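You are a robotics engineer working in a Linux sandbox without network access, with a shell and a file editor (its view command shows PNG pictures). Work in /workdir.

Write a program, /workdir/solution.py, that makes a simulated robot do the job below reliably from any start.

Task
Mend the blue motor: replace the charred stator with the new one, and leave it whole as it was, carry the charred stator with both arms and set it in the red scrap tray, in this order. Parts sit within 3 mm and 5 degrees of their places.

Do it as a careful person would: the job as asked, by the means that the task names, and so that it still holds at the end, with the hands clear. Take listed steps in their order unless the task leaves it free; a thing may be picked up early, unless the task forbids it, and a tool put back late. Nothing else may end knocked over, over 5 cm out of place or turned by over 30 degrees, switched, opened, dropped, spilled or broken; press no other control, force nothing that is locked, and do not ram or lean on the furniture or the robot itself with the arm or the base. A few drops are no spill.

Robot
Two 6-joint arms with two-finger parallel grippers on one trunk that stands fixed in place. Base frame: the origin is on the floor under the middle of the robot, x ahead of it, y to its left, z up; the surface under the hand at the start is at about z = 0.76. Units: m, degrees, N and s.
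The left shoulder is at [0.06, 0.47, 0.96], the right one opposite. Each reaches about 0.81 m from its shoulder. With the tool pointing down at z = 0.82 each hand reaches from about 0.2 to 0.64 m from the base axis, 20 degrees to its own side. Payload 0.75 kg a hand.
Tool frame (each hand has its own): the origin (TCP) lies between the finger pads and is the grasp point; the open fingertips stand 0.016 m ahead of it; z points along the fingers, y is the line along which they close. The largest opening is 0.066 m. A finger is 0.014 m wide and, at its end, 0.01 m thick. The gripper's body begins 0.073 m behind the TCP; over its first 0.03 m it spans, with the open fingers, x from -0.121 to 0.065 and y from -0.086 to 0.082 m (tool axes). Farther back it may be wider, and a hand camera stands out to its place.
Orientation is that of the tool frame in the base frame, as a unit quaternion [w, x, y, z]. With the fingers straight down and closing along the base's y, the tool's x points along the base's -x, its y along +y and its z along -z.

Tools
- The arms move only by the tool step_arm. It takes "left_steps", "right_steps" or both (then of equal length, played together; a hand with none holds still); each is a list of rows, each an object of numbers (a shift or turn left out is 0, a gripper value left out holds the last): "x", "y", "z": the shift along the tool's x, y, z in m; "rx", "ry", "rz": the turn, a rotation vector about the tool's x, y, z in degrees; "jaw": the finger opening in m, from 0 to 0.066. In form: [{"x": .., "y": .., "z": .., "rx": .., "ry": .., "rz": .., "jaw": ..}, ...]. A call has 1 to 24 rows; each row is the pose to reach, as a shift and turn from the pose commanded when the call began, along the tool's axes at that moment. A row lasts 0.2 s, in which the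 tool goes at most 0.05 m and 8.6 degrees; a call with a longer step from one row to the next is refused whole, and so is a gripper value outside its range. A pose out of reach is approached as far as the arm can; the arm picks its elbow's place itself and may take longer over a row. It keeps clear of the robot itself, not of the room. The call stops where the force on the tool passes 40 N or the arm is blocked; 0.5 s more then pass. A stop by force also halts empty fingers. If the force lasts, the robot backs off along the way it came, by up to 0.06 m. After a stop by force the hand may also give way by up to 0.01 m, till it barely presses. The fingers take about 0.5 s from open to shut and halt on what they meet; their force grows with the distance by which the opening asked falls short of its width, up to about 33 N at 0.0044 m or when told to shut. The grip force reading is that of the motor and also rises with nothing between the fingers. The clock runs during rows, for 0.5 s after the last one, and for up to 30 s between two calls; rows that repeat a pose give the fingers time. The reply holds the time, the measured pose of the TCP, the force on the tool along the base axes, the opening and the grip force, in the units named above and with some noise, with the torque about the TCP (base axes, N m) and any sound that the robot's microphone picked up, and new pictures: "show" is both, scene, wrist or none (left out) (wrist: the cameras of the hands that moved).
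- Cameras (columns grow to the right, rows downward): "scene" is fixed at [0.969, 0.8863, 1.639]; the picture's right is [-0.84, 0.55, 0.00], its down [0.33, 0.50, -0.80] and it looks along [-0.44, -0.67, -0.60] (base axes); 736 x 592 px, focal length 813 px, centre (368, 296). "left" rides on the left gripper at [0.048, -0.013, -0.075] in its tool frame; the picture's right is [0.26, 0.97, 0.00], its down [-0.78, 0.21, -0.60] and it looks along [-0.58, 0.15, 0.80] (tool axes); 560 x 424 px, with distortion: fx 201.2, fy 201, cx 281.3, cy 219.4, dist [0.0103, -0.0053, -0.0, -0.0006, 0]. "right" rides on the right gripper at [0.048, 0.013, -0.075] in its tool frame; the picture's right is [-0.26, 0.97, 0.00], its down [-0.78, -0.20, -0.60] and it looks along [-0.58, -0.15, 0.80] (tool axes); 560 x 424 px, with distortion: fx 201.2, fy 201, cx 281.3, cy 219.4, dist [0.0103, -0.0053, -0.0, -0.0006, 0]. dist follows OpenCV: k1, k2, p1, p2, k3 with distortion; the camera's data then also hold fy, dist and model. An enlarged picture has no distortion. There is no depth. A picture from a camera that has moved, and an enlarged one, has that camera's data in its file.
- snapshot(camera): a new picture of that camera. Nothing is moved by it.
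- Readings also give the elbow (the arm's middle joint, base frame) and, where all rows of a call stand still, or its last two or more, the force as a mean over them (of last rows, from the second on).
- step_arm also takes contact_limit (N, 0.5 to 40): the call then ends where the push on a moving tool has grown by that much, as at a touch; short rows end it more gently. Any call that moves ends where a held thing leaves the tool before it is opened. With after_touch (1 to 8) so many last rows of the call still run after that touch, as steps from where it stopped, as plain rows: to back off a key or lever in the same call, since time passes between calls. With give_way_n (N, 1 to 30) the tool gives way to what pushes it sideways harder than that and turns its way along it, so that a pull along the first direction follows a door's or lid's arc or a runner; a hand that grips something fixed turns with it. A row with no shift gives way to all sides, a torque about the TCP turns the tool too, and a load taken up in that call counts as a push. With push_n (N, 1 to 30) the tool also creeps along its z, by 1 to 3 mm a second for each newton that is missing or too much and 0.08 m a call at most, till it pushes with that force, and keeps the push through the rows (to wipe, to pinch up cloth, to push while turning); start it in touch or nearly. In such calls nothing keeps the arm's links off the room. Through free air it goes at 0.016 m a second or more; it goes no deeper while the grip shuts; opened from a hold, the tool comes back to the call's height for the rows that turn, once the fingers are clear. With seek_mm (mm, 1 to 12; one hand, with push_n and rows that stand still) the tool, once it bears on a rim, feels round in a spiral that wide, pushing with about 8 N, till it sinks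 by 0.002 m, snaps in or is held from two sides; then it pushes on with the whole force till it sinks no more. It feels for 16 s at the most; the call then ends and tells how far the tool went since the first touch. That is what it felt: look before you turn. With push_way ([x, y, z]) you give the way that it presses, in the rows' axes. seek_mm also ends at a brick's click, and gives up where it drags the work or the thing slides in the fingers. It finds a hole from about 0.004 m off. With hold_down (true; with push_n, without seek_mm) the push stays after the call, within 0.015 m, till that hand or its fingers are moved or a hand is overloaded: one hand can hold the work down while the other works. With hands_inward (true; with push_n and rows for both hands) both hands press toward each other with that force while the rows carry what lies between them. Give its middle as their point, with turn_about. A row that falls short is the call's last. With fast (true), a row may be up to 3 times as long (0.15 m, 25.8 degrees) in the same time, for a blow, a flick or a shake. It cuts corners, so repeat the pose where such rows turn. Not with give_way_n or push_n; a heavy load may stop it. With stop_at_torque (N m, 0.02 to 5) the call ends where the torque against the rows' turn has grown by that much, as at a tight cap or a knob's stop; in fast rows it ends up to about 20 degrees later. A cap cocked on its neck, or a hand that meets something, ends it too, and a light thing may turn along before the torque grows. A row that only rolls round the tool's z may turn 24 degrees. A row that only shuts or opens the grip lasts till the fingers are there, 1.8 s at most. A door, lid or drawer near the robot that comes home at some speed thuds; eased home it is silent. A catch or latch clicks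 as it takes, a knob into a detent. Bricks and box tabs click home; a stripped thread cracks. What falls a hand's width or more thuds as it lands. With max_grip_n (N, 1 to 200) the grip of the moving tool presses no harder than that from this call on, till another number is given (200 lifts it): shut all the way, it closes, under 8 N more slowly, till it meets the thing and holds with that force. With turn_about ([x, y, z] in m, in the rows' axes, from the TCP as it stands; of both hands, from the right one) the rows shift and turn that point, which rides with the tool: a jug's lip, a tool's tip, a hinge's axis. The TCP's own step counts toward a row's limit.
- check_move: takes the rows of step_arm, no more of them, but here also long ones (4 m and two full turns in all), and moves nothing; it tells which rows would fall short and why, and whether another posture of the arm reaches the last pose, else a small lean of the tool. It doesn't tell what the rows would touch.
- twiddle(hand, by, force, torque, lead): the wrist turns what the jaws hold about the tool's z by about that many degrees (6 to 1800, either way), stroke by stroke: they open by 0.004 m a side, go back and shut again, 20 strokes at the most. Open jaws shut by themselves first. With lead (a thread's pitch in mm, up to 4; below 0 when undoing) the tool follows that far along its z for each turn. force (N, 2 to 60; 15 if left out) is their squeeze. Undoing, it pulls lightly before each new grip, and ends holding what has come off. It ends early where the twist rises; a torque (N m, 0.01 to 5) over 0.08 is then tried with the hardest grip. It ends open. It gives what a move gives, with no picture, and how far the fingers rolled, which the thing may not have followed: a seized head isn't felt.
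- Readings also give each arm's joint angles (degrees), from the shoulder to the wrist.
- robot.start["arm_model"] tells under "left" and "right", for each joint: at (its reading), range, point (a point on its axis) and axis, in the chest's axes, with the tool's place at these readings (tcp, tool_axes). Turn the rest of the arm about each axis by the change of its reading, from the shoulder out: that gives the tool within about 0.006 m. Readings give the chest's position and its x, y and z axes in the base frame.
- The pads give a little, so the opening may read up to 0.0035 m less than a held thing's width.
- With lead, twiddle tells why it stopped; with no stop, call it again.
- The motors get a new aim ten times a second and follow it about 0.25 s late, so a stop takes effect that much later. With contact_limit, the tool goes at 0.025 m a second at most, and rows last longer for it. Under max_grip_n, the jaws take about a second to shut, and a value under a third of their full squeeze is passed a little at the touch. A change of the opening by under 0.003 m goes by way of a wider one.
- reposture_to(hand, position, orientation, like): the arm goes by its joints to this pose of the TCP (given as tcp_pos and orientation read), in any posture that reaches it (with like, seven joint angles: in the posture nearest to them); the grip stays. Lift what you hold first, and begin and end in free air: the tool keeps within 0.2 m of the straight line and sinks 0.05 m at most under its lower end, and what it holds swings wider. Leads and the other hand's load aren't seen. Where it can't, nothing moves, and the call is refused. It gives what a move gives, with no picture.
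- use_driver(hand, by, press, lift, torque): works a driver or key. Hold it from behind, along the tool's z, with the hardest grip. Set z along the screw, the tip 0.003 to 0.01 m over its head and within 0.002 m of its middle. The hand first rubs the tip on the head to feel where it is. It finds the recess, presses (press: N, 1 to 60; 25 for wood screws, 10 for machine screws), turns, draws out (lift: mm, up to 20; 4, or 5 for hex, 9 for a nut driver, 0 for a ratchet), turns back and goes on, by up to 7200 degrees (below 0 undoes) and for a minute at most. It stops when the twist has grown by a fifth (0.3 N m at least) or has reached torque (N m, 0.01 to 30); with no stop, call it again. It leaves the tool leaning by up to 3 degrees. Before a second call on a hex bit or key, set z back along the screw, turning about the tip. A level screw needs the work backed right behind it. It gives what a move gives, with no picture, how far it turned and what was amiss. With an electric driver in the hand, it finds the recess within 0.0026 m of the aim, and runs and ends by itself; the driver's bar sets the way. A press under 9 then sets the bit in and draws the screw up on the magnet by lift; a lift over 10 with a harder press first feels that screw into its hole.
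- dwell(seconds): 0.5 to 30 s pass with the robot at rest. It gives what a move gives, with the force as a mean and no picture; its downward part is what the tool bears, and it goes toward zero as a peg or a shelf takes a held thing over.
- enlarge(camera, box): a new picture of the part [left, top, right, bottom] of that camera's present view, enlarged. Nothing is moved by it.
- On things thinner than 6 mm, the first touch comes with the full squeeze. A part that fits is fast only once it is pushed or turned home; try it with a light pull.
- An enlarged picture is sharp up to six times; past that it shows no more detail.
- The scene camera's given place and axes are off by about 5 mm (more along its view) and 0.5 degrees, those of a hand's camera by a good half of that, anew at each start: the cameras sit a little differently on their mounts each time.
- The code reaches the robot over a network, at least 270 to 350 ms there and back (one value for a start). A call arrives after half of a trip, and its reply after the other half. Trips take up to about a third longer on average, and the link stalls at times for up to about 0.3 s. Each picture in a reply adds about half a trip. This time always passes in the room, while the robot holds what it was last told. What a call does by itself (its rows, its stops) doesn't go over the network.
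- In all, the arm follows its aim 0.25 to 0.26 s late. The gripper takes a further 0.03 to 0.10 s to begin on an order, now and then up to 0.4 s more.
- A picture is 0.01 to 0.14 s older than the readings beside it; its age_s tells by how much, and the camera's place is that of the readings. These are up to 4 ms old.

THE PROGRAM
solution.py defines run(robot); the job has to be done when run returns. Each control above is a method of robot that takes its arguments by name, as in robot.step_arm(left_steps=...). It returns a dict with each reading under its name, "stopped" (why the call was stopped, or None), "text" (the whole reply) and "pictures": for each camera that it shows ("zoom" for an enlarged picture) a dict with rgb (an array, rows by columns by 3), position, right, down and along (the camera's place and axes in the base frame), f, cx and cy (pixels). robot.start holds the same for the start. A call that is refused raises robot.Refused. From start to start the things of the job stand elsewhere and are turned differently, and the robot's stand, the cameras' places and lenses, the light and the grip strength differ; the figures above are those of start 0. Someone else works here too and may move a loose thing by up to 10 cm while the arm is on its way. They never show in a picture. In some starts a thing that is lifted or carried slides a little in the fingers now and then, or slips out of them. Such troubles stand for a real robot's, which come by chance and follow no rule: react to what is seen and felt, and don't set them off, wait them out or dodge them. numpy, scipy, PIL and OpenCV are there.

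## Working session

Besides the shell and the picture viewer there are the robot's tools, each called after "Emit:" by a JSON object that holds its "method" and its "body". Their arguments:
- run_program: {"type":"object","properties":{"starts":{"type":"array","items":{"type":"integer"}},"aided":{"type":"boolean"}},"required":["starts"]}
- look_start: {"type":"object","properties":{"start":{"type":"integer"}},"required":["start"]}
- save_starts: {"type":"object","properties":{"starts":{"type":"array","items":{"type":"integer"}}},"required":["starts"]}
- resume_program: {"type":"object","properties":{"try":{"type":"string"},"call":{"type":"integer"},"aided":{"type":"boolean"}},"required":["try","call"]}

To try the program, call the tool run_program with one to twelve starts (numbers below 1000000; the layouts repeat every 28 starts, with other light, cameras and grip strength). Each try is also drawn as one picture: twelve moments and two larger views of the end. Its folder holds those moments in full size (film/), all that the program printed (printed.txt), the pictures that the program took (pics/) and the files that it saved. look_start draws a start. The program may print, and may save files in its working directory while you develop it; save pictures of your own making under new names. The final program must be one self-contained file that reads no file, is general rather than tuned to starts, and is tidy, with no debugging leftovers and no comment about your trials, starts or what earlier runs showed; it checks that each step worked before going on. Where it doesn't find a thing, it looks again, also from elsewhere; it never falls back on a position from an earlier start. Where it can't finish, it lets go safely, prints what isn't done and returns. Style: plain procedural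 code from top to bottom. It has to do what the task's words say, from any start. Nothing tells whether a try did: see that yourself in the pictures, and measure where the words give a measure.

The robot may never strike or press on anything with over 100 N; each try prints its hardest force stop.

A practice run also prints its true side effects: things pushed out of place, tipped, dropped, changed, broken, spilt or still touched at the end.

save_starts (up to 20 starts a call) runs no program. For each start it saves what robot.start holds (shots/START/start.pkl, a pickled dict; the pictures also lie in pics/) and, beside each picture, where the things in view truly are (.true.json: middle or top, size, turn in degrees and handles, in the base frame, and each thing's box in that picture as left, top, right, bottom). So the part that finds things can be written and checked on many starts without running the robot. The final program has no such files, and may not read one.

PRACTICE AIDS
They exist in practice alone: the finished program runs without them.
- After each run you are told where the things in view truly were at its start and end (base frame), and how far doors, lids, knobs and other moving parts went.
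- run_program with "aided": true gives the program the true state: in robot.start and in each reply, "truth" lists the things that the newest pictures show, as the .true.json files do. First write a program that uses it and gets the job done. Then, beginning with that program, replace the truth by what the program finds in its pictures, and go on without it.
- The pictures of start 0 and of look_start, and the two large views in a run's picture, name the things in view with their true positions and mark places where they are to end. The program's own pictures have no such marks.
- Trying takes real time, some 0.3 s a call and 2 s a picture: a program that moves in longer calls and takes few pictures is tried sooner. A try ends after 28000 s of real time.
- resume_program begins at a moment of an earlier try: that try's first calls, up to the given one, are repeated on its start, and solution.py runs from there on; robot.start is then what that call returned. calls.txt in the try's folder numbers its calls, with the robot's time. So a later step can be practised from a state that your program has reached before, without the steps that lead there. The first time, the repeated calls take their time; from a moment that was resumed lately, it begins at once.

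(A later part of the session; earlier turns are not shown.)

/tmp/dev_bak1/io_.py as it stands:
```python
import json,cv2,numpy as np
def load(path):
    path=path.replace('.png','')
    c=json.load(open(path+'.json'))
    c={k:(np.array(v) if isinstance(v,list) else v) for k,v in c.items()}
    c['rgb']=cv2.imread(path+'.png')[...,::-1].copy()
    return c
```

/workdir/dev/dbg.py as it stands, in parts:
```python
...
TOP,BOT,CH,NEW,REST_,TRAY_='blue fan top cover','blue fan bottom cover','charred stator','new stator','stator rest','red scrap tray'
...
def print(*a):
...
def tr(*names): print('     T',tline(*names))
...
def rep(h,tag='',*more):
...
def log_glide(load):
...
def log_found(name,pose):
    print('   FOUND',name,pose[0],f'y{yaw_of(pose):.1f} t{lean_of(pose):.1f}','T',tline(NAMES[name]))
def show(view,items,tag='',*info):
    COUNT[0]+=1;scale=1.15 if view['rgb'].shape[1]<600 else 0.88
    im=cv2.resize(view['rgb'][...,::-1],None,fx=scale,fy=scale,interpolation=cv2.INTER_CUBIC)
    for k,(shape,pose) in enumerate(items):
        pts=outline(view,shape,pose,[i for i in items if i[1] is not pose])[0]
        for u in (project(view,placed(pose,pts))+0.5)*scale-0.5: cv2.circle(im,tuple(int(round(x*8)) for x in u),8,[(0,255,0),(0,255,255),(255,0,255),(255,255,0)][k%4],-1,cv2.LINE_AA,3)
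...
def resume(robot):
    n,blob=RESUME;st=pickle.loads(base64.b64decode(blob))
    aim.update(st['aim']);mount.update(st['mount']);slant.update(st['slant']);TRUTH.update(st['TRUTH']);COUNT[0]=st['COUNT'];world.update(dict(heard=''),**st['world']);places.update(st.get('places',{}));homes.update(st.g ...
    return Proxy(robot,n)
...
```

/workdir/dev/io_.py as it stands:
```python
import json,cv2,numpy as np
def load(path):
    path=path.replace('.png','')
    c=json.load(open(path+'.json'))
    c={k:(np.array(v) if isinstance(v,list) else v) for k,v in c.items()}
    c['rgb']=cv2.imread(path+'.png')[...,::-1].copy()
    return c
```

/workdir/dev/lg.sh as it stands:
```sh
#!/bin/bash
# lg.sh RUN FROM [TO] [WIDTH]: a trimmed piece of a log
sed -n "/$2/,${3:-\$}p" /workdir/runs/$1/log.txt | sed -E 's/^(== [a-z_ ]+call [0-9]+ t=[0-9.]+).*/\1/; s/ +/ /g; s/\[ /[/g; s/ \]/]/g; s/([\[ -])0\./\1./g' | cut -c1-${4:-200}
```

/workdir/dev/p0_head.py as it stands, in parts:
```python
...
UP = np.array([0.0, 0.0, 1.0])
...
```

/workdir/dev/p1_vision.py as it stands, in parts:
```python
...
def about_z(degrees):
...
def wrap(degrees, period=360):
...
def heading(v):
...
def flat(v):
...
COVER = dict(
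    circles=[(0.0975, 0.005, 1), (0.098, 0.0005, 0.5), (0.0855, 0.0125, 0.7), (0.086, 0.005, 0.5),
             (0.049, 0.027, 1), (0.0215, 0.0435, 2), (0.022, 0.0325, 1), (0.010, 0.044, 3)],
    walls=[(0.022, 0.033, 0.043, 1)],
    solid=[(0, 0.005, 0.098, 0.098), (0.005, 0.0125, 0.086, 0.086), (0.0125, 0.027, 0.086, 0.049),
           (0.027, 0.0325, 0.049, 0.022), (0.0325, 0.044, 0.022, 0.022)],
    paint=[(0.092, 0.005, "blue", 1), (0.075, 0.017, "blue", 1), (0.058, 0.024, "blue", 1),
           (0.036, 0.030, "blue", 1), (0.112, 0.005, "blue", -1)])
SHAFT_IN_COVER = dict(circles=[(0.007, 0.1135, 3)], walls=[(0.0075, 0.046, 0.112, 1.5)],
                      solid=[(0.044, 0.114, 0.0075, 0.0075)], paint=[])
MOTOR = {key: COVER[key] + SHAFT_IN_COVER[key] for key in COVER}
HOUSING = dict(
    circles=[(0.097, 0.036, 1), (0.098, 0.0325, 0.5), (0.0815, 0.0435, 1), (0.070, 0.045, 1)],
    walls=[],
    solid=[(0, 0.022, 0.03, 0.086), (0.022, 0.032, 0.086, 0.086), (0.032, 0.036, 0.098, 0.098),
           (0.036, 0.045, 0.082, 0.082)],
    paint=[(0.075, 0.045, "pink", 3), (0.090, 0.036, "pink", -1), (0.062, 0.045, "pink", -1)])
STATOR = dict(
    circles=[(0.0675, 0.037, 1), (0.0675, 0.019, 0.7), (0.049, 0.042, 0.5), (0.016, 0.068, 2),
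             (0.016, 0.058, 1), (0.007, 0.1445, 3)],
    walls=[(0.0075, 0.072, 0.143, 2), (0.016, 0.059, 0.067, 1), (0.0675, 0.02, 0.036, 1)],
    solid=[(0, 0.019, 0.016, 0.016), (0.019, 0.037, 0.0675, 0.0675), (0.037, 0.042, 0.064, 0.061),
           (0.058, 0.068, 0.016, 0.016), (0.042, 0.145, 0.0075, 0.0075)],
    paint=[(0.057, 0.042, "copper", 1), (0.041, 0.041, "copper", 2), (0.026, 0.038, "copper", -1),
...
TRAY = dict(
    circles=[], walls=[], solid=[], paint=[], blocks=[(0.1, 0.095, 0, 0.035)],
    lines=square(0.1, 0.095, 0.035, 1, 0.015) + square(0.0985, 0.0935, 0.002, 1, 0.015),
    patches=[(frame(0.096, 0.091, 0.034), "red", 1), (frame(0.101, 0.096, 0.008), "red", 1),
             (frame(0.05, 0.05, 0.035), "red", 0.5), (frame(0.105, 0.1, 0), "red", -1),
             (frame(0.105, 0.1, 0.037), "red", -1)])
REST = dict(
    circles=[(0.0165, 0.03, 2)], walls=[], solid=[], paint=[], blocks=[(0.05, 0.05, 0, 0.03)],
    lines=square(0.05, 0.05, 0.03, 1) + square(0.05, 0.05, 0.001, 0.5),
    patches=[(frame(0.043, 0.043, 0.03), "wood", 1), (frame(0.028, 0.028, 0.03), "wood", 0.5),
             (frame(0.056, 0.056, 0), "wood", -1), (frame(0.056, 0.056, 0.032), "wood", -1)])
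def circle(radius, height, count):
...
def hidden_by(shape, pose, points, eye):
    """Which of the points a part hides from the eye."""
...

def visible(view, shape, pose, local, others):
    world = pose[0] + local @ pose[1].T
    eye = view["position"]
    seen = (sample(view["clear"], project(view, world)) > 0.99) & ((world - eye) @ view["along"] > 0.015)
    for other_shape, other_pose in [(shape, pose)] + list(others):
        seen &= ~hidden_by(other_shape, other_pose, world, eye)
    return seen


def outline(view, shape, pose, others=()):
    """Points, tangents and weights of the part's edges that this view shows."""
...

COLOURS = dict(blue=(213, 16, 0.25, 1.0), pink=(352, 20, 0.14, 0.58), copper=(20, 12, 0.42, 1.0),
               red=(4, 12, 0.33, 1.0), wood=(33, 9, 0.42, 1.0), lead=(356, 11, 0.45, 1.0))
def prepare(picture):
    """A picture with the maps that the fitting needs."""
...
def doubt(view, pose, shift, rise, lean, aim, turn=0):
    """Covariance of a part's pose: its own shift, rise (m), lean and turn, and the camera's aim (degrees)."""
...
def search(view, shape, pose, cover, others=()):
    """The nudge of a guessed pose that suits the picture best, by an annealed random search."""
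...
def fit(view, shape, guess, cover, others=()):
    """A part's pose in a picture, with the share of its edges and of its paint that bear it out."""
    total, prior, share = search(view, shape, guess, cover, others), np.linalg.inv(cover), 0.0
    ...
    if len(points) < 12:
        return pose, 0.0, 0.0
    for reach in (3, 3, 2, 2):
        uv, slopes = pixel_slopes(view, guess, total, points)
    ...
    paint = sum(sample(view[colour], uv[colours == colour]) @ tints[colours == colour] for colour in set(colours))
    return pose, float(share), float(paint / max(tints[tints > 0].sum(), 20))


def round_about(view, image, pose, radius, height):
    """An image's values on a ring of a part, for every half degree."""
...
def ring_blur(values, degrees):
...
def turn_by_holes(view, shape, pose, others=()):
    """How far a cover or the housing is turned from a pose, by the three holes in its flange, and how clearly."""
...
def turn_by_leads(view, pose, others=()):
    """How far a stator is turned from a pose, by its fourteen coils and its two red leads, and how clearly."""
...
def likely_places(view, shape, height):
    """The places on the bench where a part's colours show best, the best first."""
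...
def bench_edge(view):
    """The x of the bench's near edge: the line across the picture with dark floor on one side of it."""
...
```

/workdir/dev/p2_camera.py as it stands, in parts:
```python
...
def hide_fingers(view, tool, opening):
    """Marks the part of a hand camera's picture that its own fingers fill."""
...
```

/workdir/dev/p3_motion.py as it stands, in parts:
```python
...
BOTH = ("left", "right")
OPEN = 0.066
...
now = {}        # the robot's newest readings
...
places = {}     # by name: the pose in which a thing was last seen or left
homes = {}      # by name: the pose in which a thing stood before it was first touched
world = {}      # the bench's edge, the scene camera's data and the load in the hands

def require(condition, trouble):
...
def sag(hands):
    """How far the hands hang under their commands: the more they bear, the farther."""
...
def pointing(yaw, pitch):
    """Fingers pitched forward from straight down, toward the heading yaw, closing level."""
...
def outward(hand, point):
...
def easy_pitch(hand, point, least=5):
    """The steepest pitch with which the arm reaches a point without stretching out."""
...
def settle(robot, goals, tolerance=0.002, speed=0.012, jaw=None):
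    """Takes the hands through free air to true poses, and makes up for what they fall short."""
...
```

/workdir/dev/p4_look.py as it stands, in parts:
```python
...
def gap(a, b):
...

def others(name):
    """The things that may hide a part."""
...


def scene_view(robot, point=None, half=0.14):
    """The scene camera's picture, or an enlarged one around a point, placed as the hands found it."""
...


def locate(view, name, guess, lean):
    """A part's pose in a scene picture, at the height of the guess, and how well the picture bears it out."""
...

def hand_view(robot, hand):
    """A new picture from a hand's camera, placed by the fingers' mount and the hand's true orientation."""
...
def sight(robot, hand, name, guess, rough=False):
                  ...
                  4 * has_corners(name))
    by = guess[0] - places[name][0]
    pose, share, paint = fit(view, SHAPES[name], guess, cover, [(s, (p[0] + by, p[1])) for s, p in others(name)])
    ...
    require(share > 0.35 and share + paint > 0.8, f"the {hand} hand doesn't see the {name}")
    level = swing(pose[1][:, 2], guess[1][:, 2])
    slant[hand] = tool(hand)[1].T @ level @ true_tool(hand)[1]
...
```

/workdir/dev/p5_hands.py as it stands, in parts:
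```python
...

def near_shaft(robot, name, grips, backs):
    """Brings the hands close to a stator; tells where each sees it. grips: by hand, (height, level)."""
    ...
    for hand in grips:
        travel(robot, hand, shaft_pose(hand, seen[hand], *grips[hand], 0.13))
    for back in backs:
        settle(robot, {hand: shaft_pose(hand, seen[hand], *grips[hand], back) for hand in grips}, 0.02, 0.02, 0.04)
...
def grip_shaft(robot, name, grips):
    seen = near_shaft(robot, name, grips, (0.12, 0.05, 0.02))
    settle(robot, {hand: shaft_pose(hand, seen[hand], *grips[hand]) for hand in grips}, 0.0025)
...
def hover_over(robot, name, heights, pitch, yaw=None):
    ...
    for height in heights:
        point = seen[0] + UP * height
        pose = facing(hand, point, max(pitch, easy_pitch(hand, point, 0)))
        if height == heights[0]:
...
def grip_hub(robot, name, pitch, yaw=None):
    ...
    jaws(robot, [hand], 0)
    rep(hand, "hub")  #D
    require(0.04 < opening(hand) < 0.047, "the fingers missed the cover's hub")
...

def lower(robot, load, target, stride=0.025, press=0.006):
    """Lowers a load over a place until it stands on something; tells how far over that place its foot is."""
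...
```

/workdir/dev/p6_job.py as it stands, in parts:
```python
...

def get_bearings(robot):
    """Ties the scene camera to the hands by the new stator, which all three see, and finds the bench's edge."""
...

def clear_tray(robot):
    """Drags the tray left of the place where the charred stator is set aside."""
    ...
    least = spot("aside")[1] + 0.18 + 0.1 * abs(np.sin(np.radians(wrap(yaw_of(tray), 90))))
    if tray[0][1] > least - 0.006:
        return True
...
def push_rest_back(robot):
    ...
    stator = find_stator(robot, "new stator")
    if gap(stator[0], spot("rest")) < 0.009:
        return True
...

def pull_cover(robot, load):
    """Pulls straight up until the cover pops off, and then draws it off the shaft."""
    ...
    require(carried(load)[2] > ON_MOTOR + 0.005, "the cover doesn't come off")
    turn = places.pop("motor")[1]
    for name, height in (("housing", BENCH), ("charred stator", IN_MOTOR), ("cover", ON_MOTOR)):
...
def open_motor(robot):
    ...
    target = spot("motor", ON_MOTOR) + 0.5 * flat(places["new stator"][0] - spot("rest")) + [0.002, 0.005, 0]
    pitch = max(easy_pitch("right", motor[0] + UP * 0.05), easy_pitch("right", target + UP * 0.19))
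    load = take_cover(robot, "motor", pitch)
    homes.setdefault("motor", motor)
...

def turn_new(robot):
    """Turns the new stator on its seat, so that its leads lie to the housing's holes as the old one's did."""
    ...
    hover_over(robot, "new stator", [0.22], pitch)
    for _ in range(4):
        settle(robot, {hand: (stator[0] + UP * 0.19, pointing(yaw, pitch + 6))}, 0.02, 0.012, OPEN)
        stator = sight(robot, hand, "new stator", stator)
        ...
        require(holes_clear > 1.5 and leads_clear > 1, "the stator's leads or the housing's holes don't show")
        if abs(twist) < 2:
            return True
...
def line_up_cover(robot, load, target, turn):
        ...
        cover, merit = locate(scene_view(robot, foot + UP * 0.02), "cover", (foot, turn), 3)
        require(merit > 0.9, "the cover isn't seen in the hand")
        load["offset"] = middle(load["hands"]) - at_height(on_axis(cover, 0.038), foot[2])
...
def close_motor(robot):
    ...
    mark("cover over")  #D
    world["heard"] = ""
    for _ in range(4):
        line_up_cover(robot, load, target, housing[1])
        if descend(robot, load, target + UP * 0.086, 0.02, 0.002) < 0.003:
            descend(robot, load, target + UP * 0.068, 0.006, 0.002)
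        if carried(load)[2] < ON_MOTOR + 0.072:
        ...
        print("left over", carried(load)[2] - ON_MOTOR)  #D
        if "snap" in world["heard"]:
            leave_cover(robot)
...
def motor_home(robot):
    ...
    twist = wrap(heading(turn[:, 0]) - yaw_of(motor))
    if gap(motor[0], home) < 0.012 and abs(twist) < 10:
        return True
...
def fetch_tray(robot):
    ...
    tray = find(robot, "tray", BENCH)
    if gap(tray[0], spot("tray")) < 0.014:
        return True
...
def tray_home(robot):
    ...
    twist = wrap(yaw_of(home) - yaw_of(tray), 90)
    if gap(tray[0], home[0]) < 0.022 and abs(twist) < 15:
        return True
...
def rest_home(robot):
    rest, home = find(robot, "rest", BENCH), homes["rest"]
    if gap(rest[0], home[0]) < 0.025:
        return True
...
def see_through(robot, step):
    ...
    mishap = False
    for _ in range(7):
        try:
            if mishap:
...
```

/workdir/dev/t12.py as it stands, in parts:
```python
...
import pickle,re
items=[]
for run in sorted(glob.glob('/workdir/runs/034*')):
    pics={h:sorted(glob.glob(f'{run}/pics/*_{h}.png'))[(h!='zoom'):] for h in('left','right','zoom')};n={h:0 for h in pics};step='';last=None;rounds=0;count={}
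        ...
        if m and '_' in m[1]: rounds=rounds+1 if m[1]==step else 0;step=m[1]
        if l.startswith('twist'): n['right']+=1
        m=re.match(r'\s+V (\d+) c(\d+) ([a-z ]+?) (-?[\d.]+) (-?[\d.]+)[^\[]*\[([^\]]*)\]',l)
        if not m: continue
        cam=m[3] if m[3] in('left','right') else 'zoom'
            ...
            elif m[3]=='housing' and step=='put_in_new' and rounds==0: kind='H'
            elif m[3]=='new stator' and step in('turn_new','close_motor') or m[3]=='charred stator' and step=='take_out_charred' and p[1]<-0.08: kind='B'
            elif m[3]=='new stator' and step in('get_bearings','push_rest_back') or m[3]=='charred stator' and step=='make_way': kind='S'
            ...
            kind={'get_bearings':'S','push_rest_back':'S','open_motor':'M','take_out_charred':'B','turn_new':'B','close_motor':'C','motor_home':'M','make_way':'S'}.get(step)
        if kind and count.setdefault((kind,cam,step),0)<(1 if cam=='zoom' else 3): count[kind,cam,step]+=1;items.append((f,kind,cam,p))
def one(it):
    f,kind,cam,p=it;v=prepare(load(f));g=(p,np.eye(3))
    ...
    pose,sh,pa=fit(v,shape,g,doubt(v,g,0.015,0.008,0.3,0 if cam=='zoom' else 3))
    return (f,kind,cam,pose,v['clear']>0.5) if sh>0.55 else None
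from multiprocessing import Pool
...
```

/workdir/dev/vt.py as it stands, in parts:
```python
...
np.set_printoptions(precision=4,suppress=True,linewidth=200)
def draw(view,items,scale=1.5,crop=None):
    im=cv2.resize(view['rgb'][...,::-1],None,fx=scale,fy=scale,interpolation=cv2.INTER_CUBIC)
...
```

```bash
cd /workdir/dev; python3 - <<'E'
import re
s=open('p1_vision.py').read()
s=s.replace("""    circles=[(0.0975, 0.005, 1), (0.098, 0.0005, 0.5), (0.0855, 0.0125, 0.7), (0.086, 0.005, 0.5),
             (0.049, 0.027, 1), (0.0215, 0.0435, 2), (0.022, 0.0325, 1), (0.010, 0.044, 3)],""","""    circles=[(0.098, 0.0058, 1), (0.0846, 0.0137, 0.7), (0.0859, 0.0072, 0.5), (0.0496, 0.0275, 1),
             (0.0216, 0.0429, 2), (0.0218, 0.0328, 1), (0.0097, 0.044, 3)],""")
s=s.replace("""    solid=[(0, 0.005, 0.098, 0.098), (0.005, 0.0125, 0.086, 0.086), (0.0125, 0.027, 0.086, 0.049),
           (0.027, 0.0325, 0.049, 0.022), (0.0325, 0.044, 0.022, 0.022)],
    paint=[(0.092, 0.005, "blue", 1)""","""    solid=[(0, 0.0058, 0.098, 0.098), (0.0058, 0.0137, 0.0859, 0.0846), (0.0137, 0.0275, 0.0846, 0.0496),
           (0.0275, 0.0328, 0.0496, 0.0218), (0.0328, 0.0435, 0.0218, 0.0216)],
    paint=[(0.092, 0.006, "blue", 1)""")
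s=s.replace("SHAFT_IN_COVER = dict(circles=[(0.007, 0.1135, 3)], walls=[(0.0075, 0.046, 0.112, 1.5)],\n                      solid=[(0.044, 0.114, 0.0075, 0.0075)], paint=[])",
"SHAFT_IN_COVER = dict(circles=[(0.0073, 0.112, 2), (0.0038, 0.1135, 1)], walls=[(0.0075, 0.046, 0.111, 1.5)],\n                      solid=[(0.044, 0.112, 0.0075, 0.0075)], paint=[])")
s=s.replace("""    circles=[(0.097, 0.036, 1), (0.098, 0.0325, 0.5), (0.0815, 0.0435, 1), (0.070, 0.045, 1)],""","""    circles=[(0.098, 0.0355, 1), (0.082, 0.0363, 0.7), (0.081, 0.0446, 1), (0.0703, 0.0458, 1)],""")
s=s.replace("(0.036, 0.045, 0.082, 0.082)]","(0.036, 0.045, 0.082, 0.081)]")
s=s.replace("""    circles=[(0.0675, 0.037, 1), (0.0675, 0.019, 0.7), (0.049, 0.042, 0.5), (0.016, 0.068, 2),
             (0.016, 0.058, 1), (0.007, 0.1445, 3)],
    walls=[(0.0075, 0.072, 0.143, 2), (0.016, 0.059, 0.067, 1), (0.0675, 0.02, 0.036, 1)],
    solid=[(0, 0.019, 0.016, 0.016), (0.019, 0.037, 0.0675, 0.0675), (0.037, 0.042, 0.064, 0.061),
           (0.058, 0.068, 0.016, 0.016), (0.042, 0.145, 0.0075, 0.0075)],""","""    circles=[(0.0669, 0.0377, 1), (0.0669, 0.0199, 0.7), (0.0496, 0.0436, 0.4), (0.0174, 0.0689, 1.5),
             (0.0149, 0.0695, 1), (0.0174, 0.0592, 1), (0.0073, 0.1436, 2), (0.0038, 0.145, 1.5)],
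    walls=[(0.0075, 0.072, 0.142, 2), (0.0175, 0.06, 0.068, 1), (0.0669, 0.021, 0.037, 1)],
    solid=[(0, 0.02, 0.0175, 0.0175), (0.02, 0.0377, 0.0669, 0.0669), (0.0377, 0.042, 0.064, 0.061),
           (0.059, 0.069, 0.0174, 0.0174), (0.042, 0.1436, 0.0075, 0.0075)],""")
s=s.replace("""def visible(view, shape, pose, local, others):
""","""def visible(view, shape, pose, local, others):
    \"\"\"Which of a part's points a view shows. The others are shapes, each with its offset from the part and its turn.\"\"\"
""")
s=s.replace("""    for other_shape, other_pose in [(shape, pose)] + list(others):
        seen &= ~hidden_by(other_shape, other_pose, world, eye)""","""    for other, (offset, turn) in [(shape, (0, pose[1]))] + list(others):
        seen &= ~hidden_by(other, (pose[0] + offset, turn), world, eye)""")
open('p1_vision.py','w').write(s)
s=open('t12.py').read()
s=s.replace("        if l.startswith('twist'): n['right']+=1","        if l.startswith('twist'): n['right']+=1\n        m=re.search(r'new +\\[[^\\]]*\\] y(-?\\d+)',l)\n        if m: yaw=int(m[1])")
s=s.replace("items.append((f,kind,cam,p))","items.append((f,kind,cam,p));YAW[f]=(yaw if step in('get_bearings','push_rest_back','turn_new','close_motor') and kind in 'SB' else None,step)").replace("items=[]","items=[];YAW={}").replace("'/workdir/runs/034*'","'/workdir/runs/03[14]*'")
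s=s.replace("def one(it):","items=[i for i in items if YAW[i[0]][0] is not None]\ndef one(it):").replace("return (f,kind,cam,pose,v['clear']>0.5)","return (f,kind,cam,pose,v['clear']>0.5,YAW[f])").replace('R2.pkl','R3.pkl').replace("(1 if cam=='zoom' else 3)","(2 if cam=='zoom' else 6)")
open('t14.py','w').write(s)
E
time python3 t14.py
cat > t15.py <<'E'
from vt import *
import pickle
R=pickle.load(open('/tmp/R3.pkl','rb'))
def leads2(view,pose,others=()):
    copper = round_about(view, view["copper"], pose, 0.058, 0.043)
    seen = visible(view, STATOR, pose, circle(0.058, 0.044, 720)[0], others)
    wave = (copper - copper.mean()) * seen @ np.exp(14j * np.radians(np.arange(720) / 2))
    turns = (np.angle(-wave, deg=True) + 360 * np.arange(14)) / 14
    r,g,b=cv2.split(cv2.GaussianBlur(view["rgb"].astype(np.float32),(0,0),0.8))
    redness=(r-2*g+np.minimum(b,g))/(r+g+b+60)
    sides=np.zeros((2,14))
    for radius, height, spread in ((0.03, 0.047, 16), (0.035, 0.048, 15), (0.04, 0.048, 14.5), (0.044, 0.047, 14)):
        red=ring_blur(round_about(view,redness,pose,radius,height),1)
        ridge=maximum_filter1d(np.clip(red-np.maximum(np.roll(red,14),np.roll(red,-14)),0,None),13,mode='wrap')
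        sides+=ridge[np.round(2*(turns+[[-spread],[spread]])).astype(int)%720]
    score=np.sqrt(sides.prod(0))
    return wrap(turns[score.argmax()]),score.max()/(np.sort(score)[-2]+0.01),score.max()
from scipy.ndimage import maximum_filter1d
for f,kind,cam,pose,clear,(yaw,step) in R:
    if step not in('turn_new',) and cam!='zoom': continue
    v=prepare(load(f));v['clear']=clear.astype(np.float32)
    a,c=turn_by_leads(v,pose);a2,c2,m=leads2(v,pose)
    print(f.split('/')[3][2:].replace('start','')+cam[0],f'{wrap(a-yaw):.0f}/{c:.1f} {wrap(a2-yaw):.0f}/{c2:.1f}',end='; ')
E
python3 t15.py
```

```text
Traceback (most recent call last):
  File "/workdir/dev/t14.py", line 17, in <module>
    last=m[2];f=pics[cam][n[cam]];n[cam]+=1;p=np.array(m[6].split(),float)
                ~~~~~~~~~^^^^^^^^
IndexError: list index out of range

real	0m0.424s
user	0m0.585s
sys	0m0.073s
Traceback (most recent call last):
  File "/workdir/dev/t15.py", line 3, in <module>
    R=pickle.load(open('/tmp/R3.pkl','rb'))
                  ~~~~^^^^^^^^^^^^^^^^^^^^
FileNotFoundError: [Errno 2] No such file or directory: '/tmp/R3.pkl'
```

```bash
cd /workdir/dev; sed -i "s/03\[14\]\*/034*/" t14.py; python3 t14.py; python3 t15.py
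```

```text
94 Counter({('S', False): 45, ('S', True): 24, ('B', False): 17, ('B', True): 8})
4_1z 0/3.0 0/2.6; 4_1z -0/3.0 -0/2.9; 4_1z -0/3.0 -0/3.0; 4_1z -1/3.0 -1/2.7; 4_1z -0/2.5 -0/3.1; 4_1r -0/3.1 -0/2.8; 4_1r -1/4.0 -1/2.8; 4_1r 4/3.1 4/3.5; 4_1z 0/2.5 0/5.4; 4_11z -0/2.0 25/1.0; 4_11z -1/2.2 25/1.0; 4_11z -1/2.1 25/1.0; 4_11z -0/2.0 26/2.4; 4_11z -1/2.5 25/1.2; 4_11r 0/2.7 0/2.4; 4_11r 1/3.9 1/2.1; 4_11r 27/3.3 27/2.3; 4_11r 3/3.3 3/2.6; 4_11z 0/2.5 0/4.3; 4_16z -0/2.5 -0/4.2; 4_16z -1/2.5 -1/4.9; 4_16z -1/2.5 -1/4.5; 4_16z 0/2.0 0/3.4; 4_27z -0/2.9 -0/3.1; 4_27z -0/3.0 -0/3.1; 4_27z -1/3.0 -1/2.4; 4_27z 0/3.4 0/5.4; 4_27z -1/2.8 -1/2.9; 4_27r -1/1.3 -1/2.2; 4_27r -1/2.0 -1/2.4; 4_27r -9/2.0 -9/2.3; 4_27z -0/2.1 -0/4.1; 4_27r -1/2.3 -1/2.1; 4_27r -1/2.4 -1/2.5; 4_27r -2/2.0 -2/2.5; 4_5z 3/3.2 3/6.1; 4_5z 3/3.5 3/5.3; 4_5z 3/3.2 3/5.5; 4_5z 3/3.2 3/6.0; 4_9z 1/3.3 1/2.6; 4_9z 1/3.7 1/5.1; 4_9z 0/3.9 0/3.2; 4_9z 1/3.7 1/4.4; 4_9z 0/3.8 0/2.1; 4_9r 1/2.9 1/2.8; 4_9r 1/3.1 1/3.3; 4_9r -5/2.9 -5/3.6; 4_9r -1/2.4 -1/3.1; 4_9z 1/3.6 1/3.7; 
```

```bash
cd /workdir/dev; cat > t16.py <<'E'
from vt import *
for n in (344,358,370,383,395,408,421,433):
    v=prepare(load(f'/workdir/runs/034_start27/pics/{n}_right'));hide_fingers(v,tool_of(v,'right'),0.066)
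    g=upright(np.array([0.434,-0.144,0.765]),-93)
    H=[(HOUSING,(-UP*0.005,np.eye(3)))]
    p,sh,pa=fit(v,STATOR,g,doubt(v,g,0.015,0.008,0.3,3),H)
    b=(p[0]-0.0045*p[1][:,2],p[1]);b,s2,p2=fit(v,HOUSING,b,doubt(v,b,0.002,0.002,0.5,0.5))
    print(n,round(sh,2),round(pa,2),round(s2,2),round(p2,2),((b[0]-p[0])@p[1]*1000).round(1),np.round(turn_by_leads(v,p),1),np.round(turn_by_leads(v,p,H),1),np.round(turn_by_holes(v,HOUSING,b),1),round(yaw_of(p),1),round(yaw_of(b),1))
E
python3 t16.py
```

```text
344 0.81 0.88 0.9 0.64 [-0.  -0.  -5.2] [9.6 2.1] [9.6 2.1] [ 0. 14.] -93.1 -93.1
358 0.73 0.82 0.91 0.65 [ 0.   0.1 -6.1] [1.8 2.5] [1.8 2.5] [ 0.  12.3] -93.1 -93.1
370 0.77 0.84 0.88 0.66 [-0.1  0.2 -5.8] [1.7 2. ] [1.7 2. ] [ 0.  14.8] -93.1 -93.1
383 0.81 0.84 0.9 0.66 [-0.1  0.3 -5.9] [2.1 2. ] [2.1 2. ] [ 0.  17.4] -93.2 -93.2
395 0.77 0.84 0.9 0.66 [-0.3  0.3 -5.9] [2.  1.8] [2.  1.8] [ 0.  14.9] -93.1 -93.1
408 0.84 0.85 0.91 0.65 [-0.1  0.3 -5.5] [2.3 1.9] [2.3 1.9] [ 0.  16.2] -93.2 -93.2
421 0.77 0.82 0.89 0.66 [-0.1  0.2 -5.9] [2.2 2.1] [2.2 2.1] [ 0.  16.6] -93.1 -93.1
433 0.84 0.84 0.91 0.65 [-0.2  0.4 -5.6] [2.1 2.4] [2.1 2.4] [ 0.  19.7] -93.1 -93.1
```

```bash
cd /workdir; dev/lg.sh 034_start16 "== push_rest_back call 38" "/== open_motor/" 150 | grep -vE "^ V"; dev/lg.sh 034_start27 "== put_in_new call 214" "/== put_in_new call 288/" 170 | grep -vE "^ V" | sed -E 's/ o14\.[0-9]//g; s/F\[[^]]*\] //g' | awk '/== over/{p=1} /== put_in/{p=0;print} /FOUND/{print} p&&!/FOUND/{print}' | cut -c1-150
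```

```text
== push_rest_back call 38 t=53.6
 FOUND new stator [.5732 -.023 .781] y-78.7 t0.0 T new [.571 -.017 .7805] y-76 t0
at shaft l t=67.2 p=[.5718 -.0203 .8644] a=[-57 1 1] F=[-7 7 1] o=0.0396 lag=[5 -1 15] w=10 [.571 -.0196 .8648]
slide l t=73.1 p=[.6141 -.0003 .8652] a=[-57 1 -1] F=[-15 6 3] o=0.0143 lag=[24 21 14] w=14 [.6334 .0223 .8645]
slide l t=75.2 p=[.6271 .0132 .8649] a=[-57 1 1] F=[-14 6 3] o=0.0143 lag=[24 24 14] w=14 [.6334 .0223 .8645]
slide l t=76.4 p=[.628 .0131 .8651] a=[-57 1 1] F=[-16 6 1] o=0.0143 lag=[28 30 14] w=15 [.6334 .0223 .8645]
slide l t=77.8 p=[.6437 .0334 .8647] a=[-57 1 1] F=[2 -5 2] o=0.0144 lag=[17 17 14] w=15 [.6334 .0223 .8645]
== push_rest_back call 57 t=84.6
 FOUND new stator [.645 .0319 .781] y-73.7 t0.1 T new [.643 .038 .7805] y-73 t0
at shaft l t=100.8 p=[.6426 .0336 .863] a=[-59 1 1] F=[-9 7 3] o=0.0402 lag=[4 -3 13] w=11 [.6423 .034 .8647]
slide l t=103.9 p=[.6432 .0326 .8636] a=[-59 1 1] F=[-5 6 3] o=0.0144 lag=[-6 -14 13] w=11 [.6334 .0212 .8636]
slide l t=105.3 p=[.6432 .0326 .8636] a=[-59 1 1] F=[-2 5 3] o=0.0144 lag=[-13 -22 13] w=11 [.6334 .0212 .8636]
slide l t=106.7 p=[.6427 .0317 .8639] a=[-59 1 1] F=[0 6 3] o=0.0144 lag=[-19 -29 12] w=11 [.6334 .0212 .8636]
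slide l t=108.1 p=[.6419 .0307 .8639] a=[-59 1 1] F=[-4 10 2] o=0.0144 lag=[-26 -36 12] w=11 [.6334 .0212 .8636]
slide l t=109.8 p=[.6245 .0082 .8636] a=[-59 1 0] F=[0 6 2] o=0.0144 lag=[-17 -23 13] w=11 [.6334 .0212 .8636]
== push_rest_back call 78 t=116.2
 FOUND new stator [.6257 .0065 .781] y-76.1 t0.1 T new [.624 .013 .7805] y-74 t0
at shaft l t=137.0 p=[.622 .0103 .8607] a=[-58 1 0] F=[3 -4 -5] o=0.0406 lag=[6 -3 37] w=11 [.6231 .0096 .8649]
slide l t=140.3 p=[.6223 .0104 .8617] a=[-59 1 0] F=[7 -9 -1] o=0.0145 lag=[15 11 36] w=11 [.6315 .0234 .8617]
slide l t=141.8 p=[.6233 .0119 .862] a=[-59 1 0] F=[10 -10 1] o=0.0145 lag=[20 18 35] w=11 [.6315 .0234 .8617]
slide l t=143.3 p=[.6316 .0234 .8617] a=[-58 1 1] F=[6 -8 0] o=0.0145 lag=[18 15 36] w=11 [.6315 .0234 .8617]
== push_rest_back call 101 t=150.0
 FOUND new stator [.6352 .0206 .781] y-76.1 t0.1 T new [.633 .026 .7805] y-73 t0
== open_motor call 104 t=154.5
== put_in_new call 214 t=357.6
 FOUND housing [.4283 -.1489 .76] y-94.0 t0.1 T bott [.433 -.143 .76] y-94 t0
 FOUND new stator [.5562 -.0024 .781] y-80.6 t0.0 T new [.555 .001 .7805] y-80 t0
== over call 237 t=405.7
 g 238 [.4284 -.153 .8199] l lag[3 0 13] r lag[4 4 14] T new [.428 -.15 .8185] y-83 t1 | bott [.433 -.143 .76] y-94 t0
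 g 239 [.4262 -.1506 .8068] l lag[5 1 14] r lag[6 4 15] T new [.426 -.147 .8055] y-83 t1 | bott [.433 -.143 .76] y-94 t0
 g 240 [.4271 -.1481 .7948] l lag[6 0 15] r lag[7 3 15] T new [.427 -.144 .7935] y-83 t1 | bott [.433 -.143 .76] y-94 t0
 g 241 [.4294 -.1493 .7851] l lag[5 0 12] r lag[5 4 13] T new [.429 -.145 .7835] y-83 t1 | bott [.432 -.143 .76] y-94 t0
 g 242 [.4278 -.149 .7734] l lag[6 0 12] r lag[6 4 13] T new [.428 -.145 .7715] y-82 t0 | bott [.431 -.144 .76] y-94 t0
 g 243 [.4305 -.1484 .7731] l lag[3 0 5] r lag[4 3 6] T new [.429 -.145 .7715] y-82 t1 | bott [.431 -.144 .76] y-94 t0
 g 244 [.435 -.1482 .7666] l lag[6 -1 12] r lag[8 3 12] T new [.433 -.144 .7655] y-83 t2 | bott [.431 -.144 .76] y-94 t0
 g 246 [.4336 -.1491 .7663] l lag[-2 0 5] r lag[-1 3 6] T new [.433 -.145 .7645] y-83 t1 | bott [.431 -.144 .76] y-94 t0
 g 247 [.4331 -.1489 .7661] l lag[-1 0 -1] r lag[0 3 -1] T new [.432 -.145 .7645] y-83 t1 | bott [.431 -.144 .76] y-93 t0
 g 248 [.4348 -.1481 .7656] l lag[-3 -1 -8] r lag[-2 2 -8] T new [.433 -.144 .7645] y-83 t1 | bott [.431 -.144 .76] y-93 t0
== put_in_new call 251 t=429.2
 FOUND housing [.4272 -.1498 .76] y-94.0 t0.1 T bott [.432 -.144 .76] y-93 t0
 FOUND new stator [.4296 -.1487 .765] y-83.5 t0.0 T new [.432 -.144 .7645] y-83 t0
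== over call 276 t=467.9
 g 277 [.4301 -.1499 .7859] l lag[4 -2 30] r lag[4 2 13] T new [.432 -.145 .7855] y-83 t1 | bott [.429 -.144 .76] y-93 t0
 g 278 [.4279 -.1485 .7797] l lag[3 -4 25] r lag[5 1 7] T new [.429 -.144 .7795] y-82 t1 | bott [.429 -.144 .76] y-93 t0
 g 279 [.427 -.1484 .7719] l lag[4 -5 22] r lag[5 0 5] T new [.428 -.144 .7715] y-83 t1 | bott [.429 -.144 .76] y-93 t0
 g 280 [.4292 -.1492 .7713] l lag[1 -5 15] r lag[4 0 -2] T new [.43 -.144 .7715] y-83 t2 | bott [.429 -.144 .76] y-93 t0
 g 281 [.4342 -.1499 .7652] l lag[5 -4 21] r lag[6 0 4] T new [.435 -.145 .7655] y-83 t1 | bott [.434 -.144 .76] y-93 t0
 g 283 [.4326 -.1501 .7649] l lag[-3 -3 15] r lag[-2 0 -3] T new [.434 -.145 .7645] y-82 t1 | bott [.434 -.144 .76] y-93 t0
 g 284 [.4325 -.1494 .7647] l lag[-3 -4 8] r lag[-2 0 -9] T new [.434 -.144 .7645] y-82 t0 | bott [.434 -.144 .76] y-93 t0
 g 285 [.434 -.1496 .7643] l lag[-4 -4 1] r lag[-3 -1 -15] T new [.435 -.144 .7645] y-82 t1 | bott [.434 -.144 .76] y-93 t0
== put_in_new call 288 t=487.1
```

```bash
cd /workdir/dev; cp -r /workdir/dev /tmp/dev_bak2; python3 - <<'E'
def sub(f,*pairs):
    s=open(f).read()
    for a,b in pairs:
        assert s.count(a)==1,(f,a,s.count(a))
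        s=s.replace(a,b)
    open(f,'w').write(s)
sub('p1_vision.py',
('pink=(352, 20, 0.14, 0.58)','pink=(352, 20, 0.11, 0.58)'),
('"""A part\'s pose in a picture, with the share of its edges and of its paint that bear it out."""','"""A part\'s pose in a picture, and its merit: how well the part\'s edges and paint bear it out."""'),
("        return pose, 0.0, 0.0\n","        return pose, 0.0\n"),
("    return pose, float(share), float(paint / max(tints[tints > 0].sum(), 20))","    paint /= max(tints[tints > 0].sum(), 20)\n    show(view, [(shape, pose)], shape_name(shape), share, paint)  #D\n    return pose, share + 0.4 * min(paint, share)"),
('    """Which of a part\'s points a view shows. The others are shapes, each with its offset from the part and its turn."""','    """Which of a part\'s points a view shows. The others are shapes, each with its offset and its turn."""'))
sub('p3_motion.py',
("world = {}      # the bench's edge, the scene camera's data and the load in the hands","world = {}      # the bench's edge, the scene camera's data, the sounds heard, the load and the step's round"))
s=open('p4_look.py').read()
a=s.index('def others(name):');b=s.index('def scene_view')
s=s[:a]+'''def others(name, point):
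    """The things that may hide a part, as they stand to it when it is at a point."""
    return [(SHAPES[other], (pose[0] - point, pose[1])) for other, pose in places.items() if other != name]


'''+s[b:]
a=s.index('def locate(');b=s.index('def hand_view')
s=s[:a]+'''def locate(view, name, guess, lean, aim=0):
    """A part's pose in a picture, at the height of the guess, and its merit."""
    shape, hiding = SHAPES[name], others(name, guess[0])
    pose, merit = fit(view, shape, guess, doubt(view, guess, 0.012, 0.008, lean, aim, 14 * has_corners(name)), hiding)
    turn, clear = 0, 0
    if name == "new stator":
        turn, clear = turn_by_leads(view, pose, hiding)
    elif name in ("motor", "cover", "housing"):
        turn, clear = turn_by_holes(view, shape, pose, hiding)
    ray = pose[0] + pose[1][:, 2] * 0.04 - view["position"]
    point = pose[0] + ray * (guess[0][2] - pose[0][2]) / ray[2]
    return (point, pose[1] @ about_z(turn * (clear > 1.3))), merit


def look_at(robot, name, guess):
    """A part's pose near a guess, upright unless the scene camera plainly shows it leaning, and its merit."""
    view = scene_view(robot, guess[0] + UP * 0.04, 0.2 if name == "tray" else 0.15)
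    pose, merit = locate(view, name, guess, 0.2)
    if SHAPES[name] is STATOR and merit < 0.95:
        leaning, better = locate(view, name, guess, 5 if merit > 0.55 else 10)
        if lean_of(leaning) > 3 and better > merit + 0.03:
            return leaning, better
    return pose, merit


def sightings(robot, name, height):
    """Poses and merits of a part: where it was last, wherever the scene camera shows it, then by the hands' cameras."""
    yaw = yaw_of(places[name]) if name in places else -90
    if name in places:
        yield look_at(robot, name, upright(at_height(places[name][0], height), yaw))
    for turn in (0, 30):
        for guess in likely_places(scene_view(robot), SHAPES[name], height):
            yield look_at(robot, name, upright(guess, yaw + turn))
    for hand in BOTH:
        view = hand_view(robot, hand)
        for guess in likely_places(view, SHAPES[name], height):
            pose, merit = locate(view, name, upright(guess, yaw), 0.2, 3)
            yield upright(pose[0], yaw_of(pose)), merit


def find(robot, name, height):
    """The pose of a part that stands at a height."""
    twins = [pose[0] for other, pose in places.items() if other != name and SHAPES[other] is SHAPES[name]]
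    for pose, merit in sightings(robot, name, height):
        if merit > 0.62 and all(gap(pose[0], twin) > 0.06 for twin in twins):
            places[name] = pose
            log_found(name, pose)  #D
            return pose
    require(False, f"the {name} isn't seen")


'''+s[b:]
a=s.index('    by = guess[0] - places[name][0]');b=s.index('    level = swing')
s=s[:a]+'''    pose, merit = fit(view, SHAPES[name], guess, cover, others(name, places[name][0]))
    require(merit > 0.58, f"the {hand} hand doesn't see the {name}")
'''+s[b:]
open('p4_look.py','w').write(s)
s=open('p5_hands.py').read()
a=s.index('def lower(')
s=s[:a]+'''def lower(robot, load, target, stride=0.025, press=0.006, stop=False):
    """Lowers a load over a place until it stands on something, or stops there; tells how far over it the foot is."""
    for _ in range(30):
        before = carried(load)
        if stop and before[2] < target[2] + 0.002:
            break
        step = np.clip(before[2] - target[2] - 0.003, 0.006, stride)
        if glide(robot, load, 0.7 * flat(target - before) - UP * step):
            break
        if carried(load)[2] > before[2] - 0.002 and sag(load["hands"]) < -press:
            break
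    return carried(load)[2] - target[2]
'''
open('p5_hands.py','w').write(s)
sub('p5_hands.py',
('def near_shaft(','''def wider():
    """How much farther off a step's first look is taken in this round, so that a new try has a new view."""
    return 0.02 * (world["round"] % 3)


def near_shaft('''),
("        travel(robot, hand, shaft_pose(hand, seen[hand], *grips[hand], 0.13))\n    for back in backs:","        travel(robot, hand, shaft_pose(hand, seen[hand], *grips[hand], 0.13 + wider()))\n    for back in [0.12 + wider()] + backs:"),
("near_shaft(robot, name, grips, (0.12, 0.05, 0.02))","near_shaft(robot, name, grips, [0.05, 0.02])"),
("        point = seen[0] + UP * height\n","        point = seen[0] + UP * (height + wider() * (height == heights[0]))\n"),
('    rep(hand, "hub")  #D','    rep(hand, "hub", now["right_gripper_force"])  #D'))
s=open('p6_job.py').read()
a=s.index('def get_bearings');b=s.index('def clear_tray')
s=s[:a]+'''def slack():
    """A dragged thing moves by jerks, so each round of a step accepts it a little farther from its place."""
    return 0.002 * world["round"]


def get_bearings(robot):
    """Ties the scene camera to the hands by the new stator, which all three see, and finds the bench's edge."""
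    scene_view(robot)
    before = find_stator(robot, "new stator")
    seen = near_shaft(robot, "new stator", {hand: (HIGH_GRIP, False) for hand in BOTH}, [0.05])
    stator = find_stator(robot, "new stator")
    require(gap(stator[0], before[0]) < 0.004, "the new stator has moved")
    view = scene_view(robot, stator[0] + UP * 0.04)
    shown = fit(view, STATOR, stator, doubt(view, stator, 0.02, 0.015, 0.2, 0))[0][0]
    foot = at_height((seen["left"][0] + seen["right"][0]) / 2, ON_REST)
    require(np.linalg.norm(foot - shown) < 0.06, "the cameras disagree about the new stator")
    world["offset"] = world["offset"] + foot - shown
    places["new stator"] = foot, stator[1]
    stand_by(robot)
    world["edge"] = bench_edge(scene_view(robot))
    print("offset", world["offset"], "edge", world["edge"], [seen[h][0] for h in BOTH])  #D
    return True


'''+s[b:]
a=s.index('def pull_cover');b=s.index('    turn = places.pop("motor")')
s=s[:a]+'''def cover_is_loose():
    """The cover pops as it comes off, and snaps as it goes home."""
    return world["heard"].rfind("pop") > world["heard"].rfind("snap")


def pull_cover(robot, load):
    """Pulls straight up until the cover pops off, and then draws it off the shaft."""
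    seat = carried(load)
    while not cover_is_loose():
        seat = carried(load)
        require(seat[2] < ON_MOTOR + 0.004, "the fingers slide up the cover's hub")
        require(sag(["right"]) < 0.06 and not shift(robot, ["right"], UP * 0.005), "the cover doesn't come off")
        log_glide(load)  #D
'''+s[b:]
a=s.index('def turn_new');b=s.index('        if abs(twist) < 2:')
s=s[:a]+'''def twist_to_holes(robot, hand, stator):
    """How far the new stator has to turn for its leads to lie to the housing's holes as the old one's did."""
    view, hiding = hand_view(robot, hand), [(HOUSING, (UP * (BENCH - IN_MOTOR), np.eye(3)))]
    stator = upright(stator[0], yaw_of(places["housing"]))
    stator = fit(view, STATOR, stator, doubt(view, stator, 0.003, 0.003, 0.3, 1), hiding)[0]
    housing = on_axis(stator, BENCH - IN_MOTOR), stator[1]
    housing = fit(view, HOUSING, housing, doubt(view, housing, 0.002, 0.002, 0.3, 0))[0]
    (holes, holes_clear), (leads, leads_clear) = turn_by_holes(view, HOUSING, housing), turn_by_leads(view, stator)
    print("twist", holes, holes_clear, leads, leads_clear, housing[0] - stator[0]); tr(NEW, BOT)  #D
    require(holes_clear > 1.5 and leads_clear > 0.7, "the stator's leads or the housing's holes don't show")
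    return np.clip(wrap(holes - leads), -60, 60)


def turn_new(robot):
    """Turns the new stator on its seat, by its shaft."""
    find(robot, "housing", BENCH)
    hand, stator = "right", find_stator(robot, "new stator")
    pitch, yaw = easy_pitch(hand, stator[0] + UP * 0.14, 0), heading(outward(hand, stator[0]))
    stator = hover_over(robot, "new stator", [0.22], pitch)
    for _ in range(4):
        settle(robot, {hand: (stator[0] + UP * (0.19 + wider() / 2), pointing(yaw, pitch + 6))}, 0.02, 0.012, OPEN)
        stator = sight(robot, hand, "new stator", stator)
        twist = twist_to_holes(robot, hand, stator)
'''+s[b:]
open('p6_job.py','w').write(s)
sub('p6_job.py',
('if tray[0][1] > least - 0.006:','if tray[0][1] > least - 0.006 - slack():'),
('if gap(stator[0], spot("rest")) < 0.009:','if gap(stator[0], spot("rest")) < 0.009 + slack():'),
('easy_pitch("right", target + UP * 0.19))\n    load = take_cover(robot, "motor", pitch)','easy_pitch("right", target + UP * 0.19))\n    load = take_cover(robot, "motor", max(pitch, 10 if world["round"] % 2 else 22))'),
('require(merit > 0.9, "the cover','require(merit > 0.58, "the cover'),
('    world["heard"] = ""\n    for _ in range(4):\n        line_up_cover','    for _ in range(4):\n        line_up_cover'),
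('if descend(robot, load, target + UP * 0.086, 0.02, 0.002) < 0.003:\n            descend(robot, load, target + UP * 0.068, 0.006, 0.002)','if lower(robot, load, target + UP * 0.086, 0.02, 0.002, True) < 0.003:\n            lower(robot, load, target + UP * 0.068, 0.006, 0.002, True)'),
('        if "snap" in world["heard"]:','        if not cover_is_loose():'),
('if gap(motor[0], home) < 0.012 and','if gap(motor[0], home) < 0.01 + slack() and'),
('if gap(tray[0], spot("tray")) < 0.014:','if gap(tray[0], spot("tray")) < 0.012 + slack():'),
('if gap(tray[0], home[0]) < 0.022 and','if gap(tray[0], home[0]) < 0.02 + slack() and'),
('if gap(rest[0], home[0]) < 0.025:','if gap(rest[0], home[0]) < 0.022 + slack():'),
('    for _ in range(7):\n        try:','    for world["round"] in range(8):\n        try:'),
)
sub('dbg.py',
("def show(view,items,tag='',*info):\n","def shape_name(shape): return next((k for k,v in dict(motor=MOTOR,cover=COVER,housing=HOUSING,stator=STATOR,rest=REST,tray=TRAY).items() if v is shape),'fingers')\ndef show(view,items,tag='',*info):\n    if tag=='fingers': return\n    tag=('hand ' if 'dist' in view else 'scene ')+tag\n"),
("pts=outline(view,shape,pose,[i for i in items if i[1] is not pose])[0]","pts=outline(view,shape,pose)[0]"),
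("world.update(dict(heard=''),**st['world'])","world.update(dict(heard='',round=0),**st['world'])"))
sub('vt.py',("pts=outline(view,shape,pose,[i for i in items if i[1] is not pose])[0]","pts=outline(view,shape,pose)[0]"),("def draw(","def show(*a): pass\ndef shape_name(s): pass\ndef draw("))
E
sed -i 's/    for world\["round"\] in range(8):/    for number in range(8):\n        world["round"] = number/' p6_job.py; sed -n '/^def see_through/,/^def run/p' p6_job.py; ./mk.sh e0.py; python3 -m pyflakes ../solution.py | head
```

```text
def see_through(robot, step):
    """Repeats a step until it finds its work done; after a mishap it lets go and looks anew."""
    mishap = False
    for number in range(8):
        world["round"] = number
        try:
            if mishap:
                mishap = False
                let_go(robot)
            mark(step.__name__)  #D
            stand_by(robot)
            if step(robot):
                return True
        except (RuntimeError, robot.Refused) as trouble:
            print(f"Trouble: {trouble}")
            mishap = True
    return False
def run(robot):
python3.13: No module named pyflakes
```

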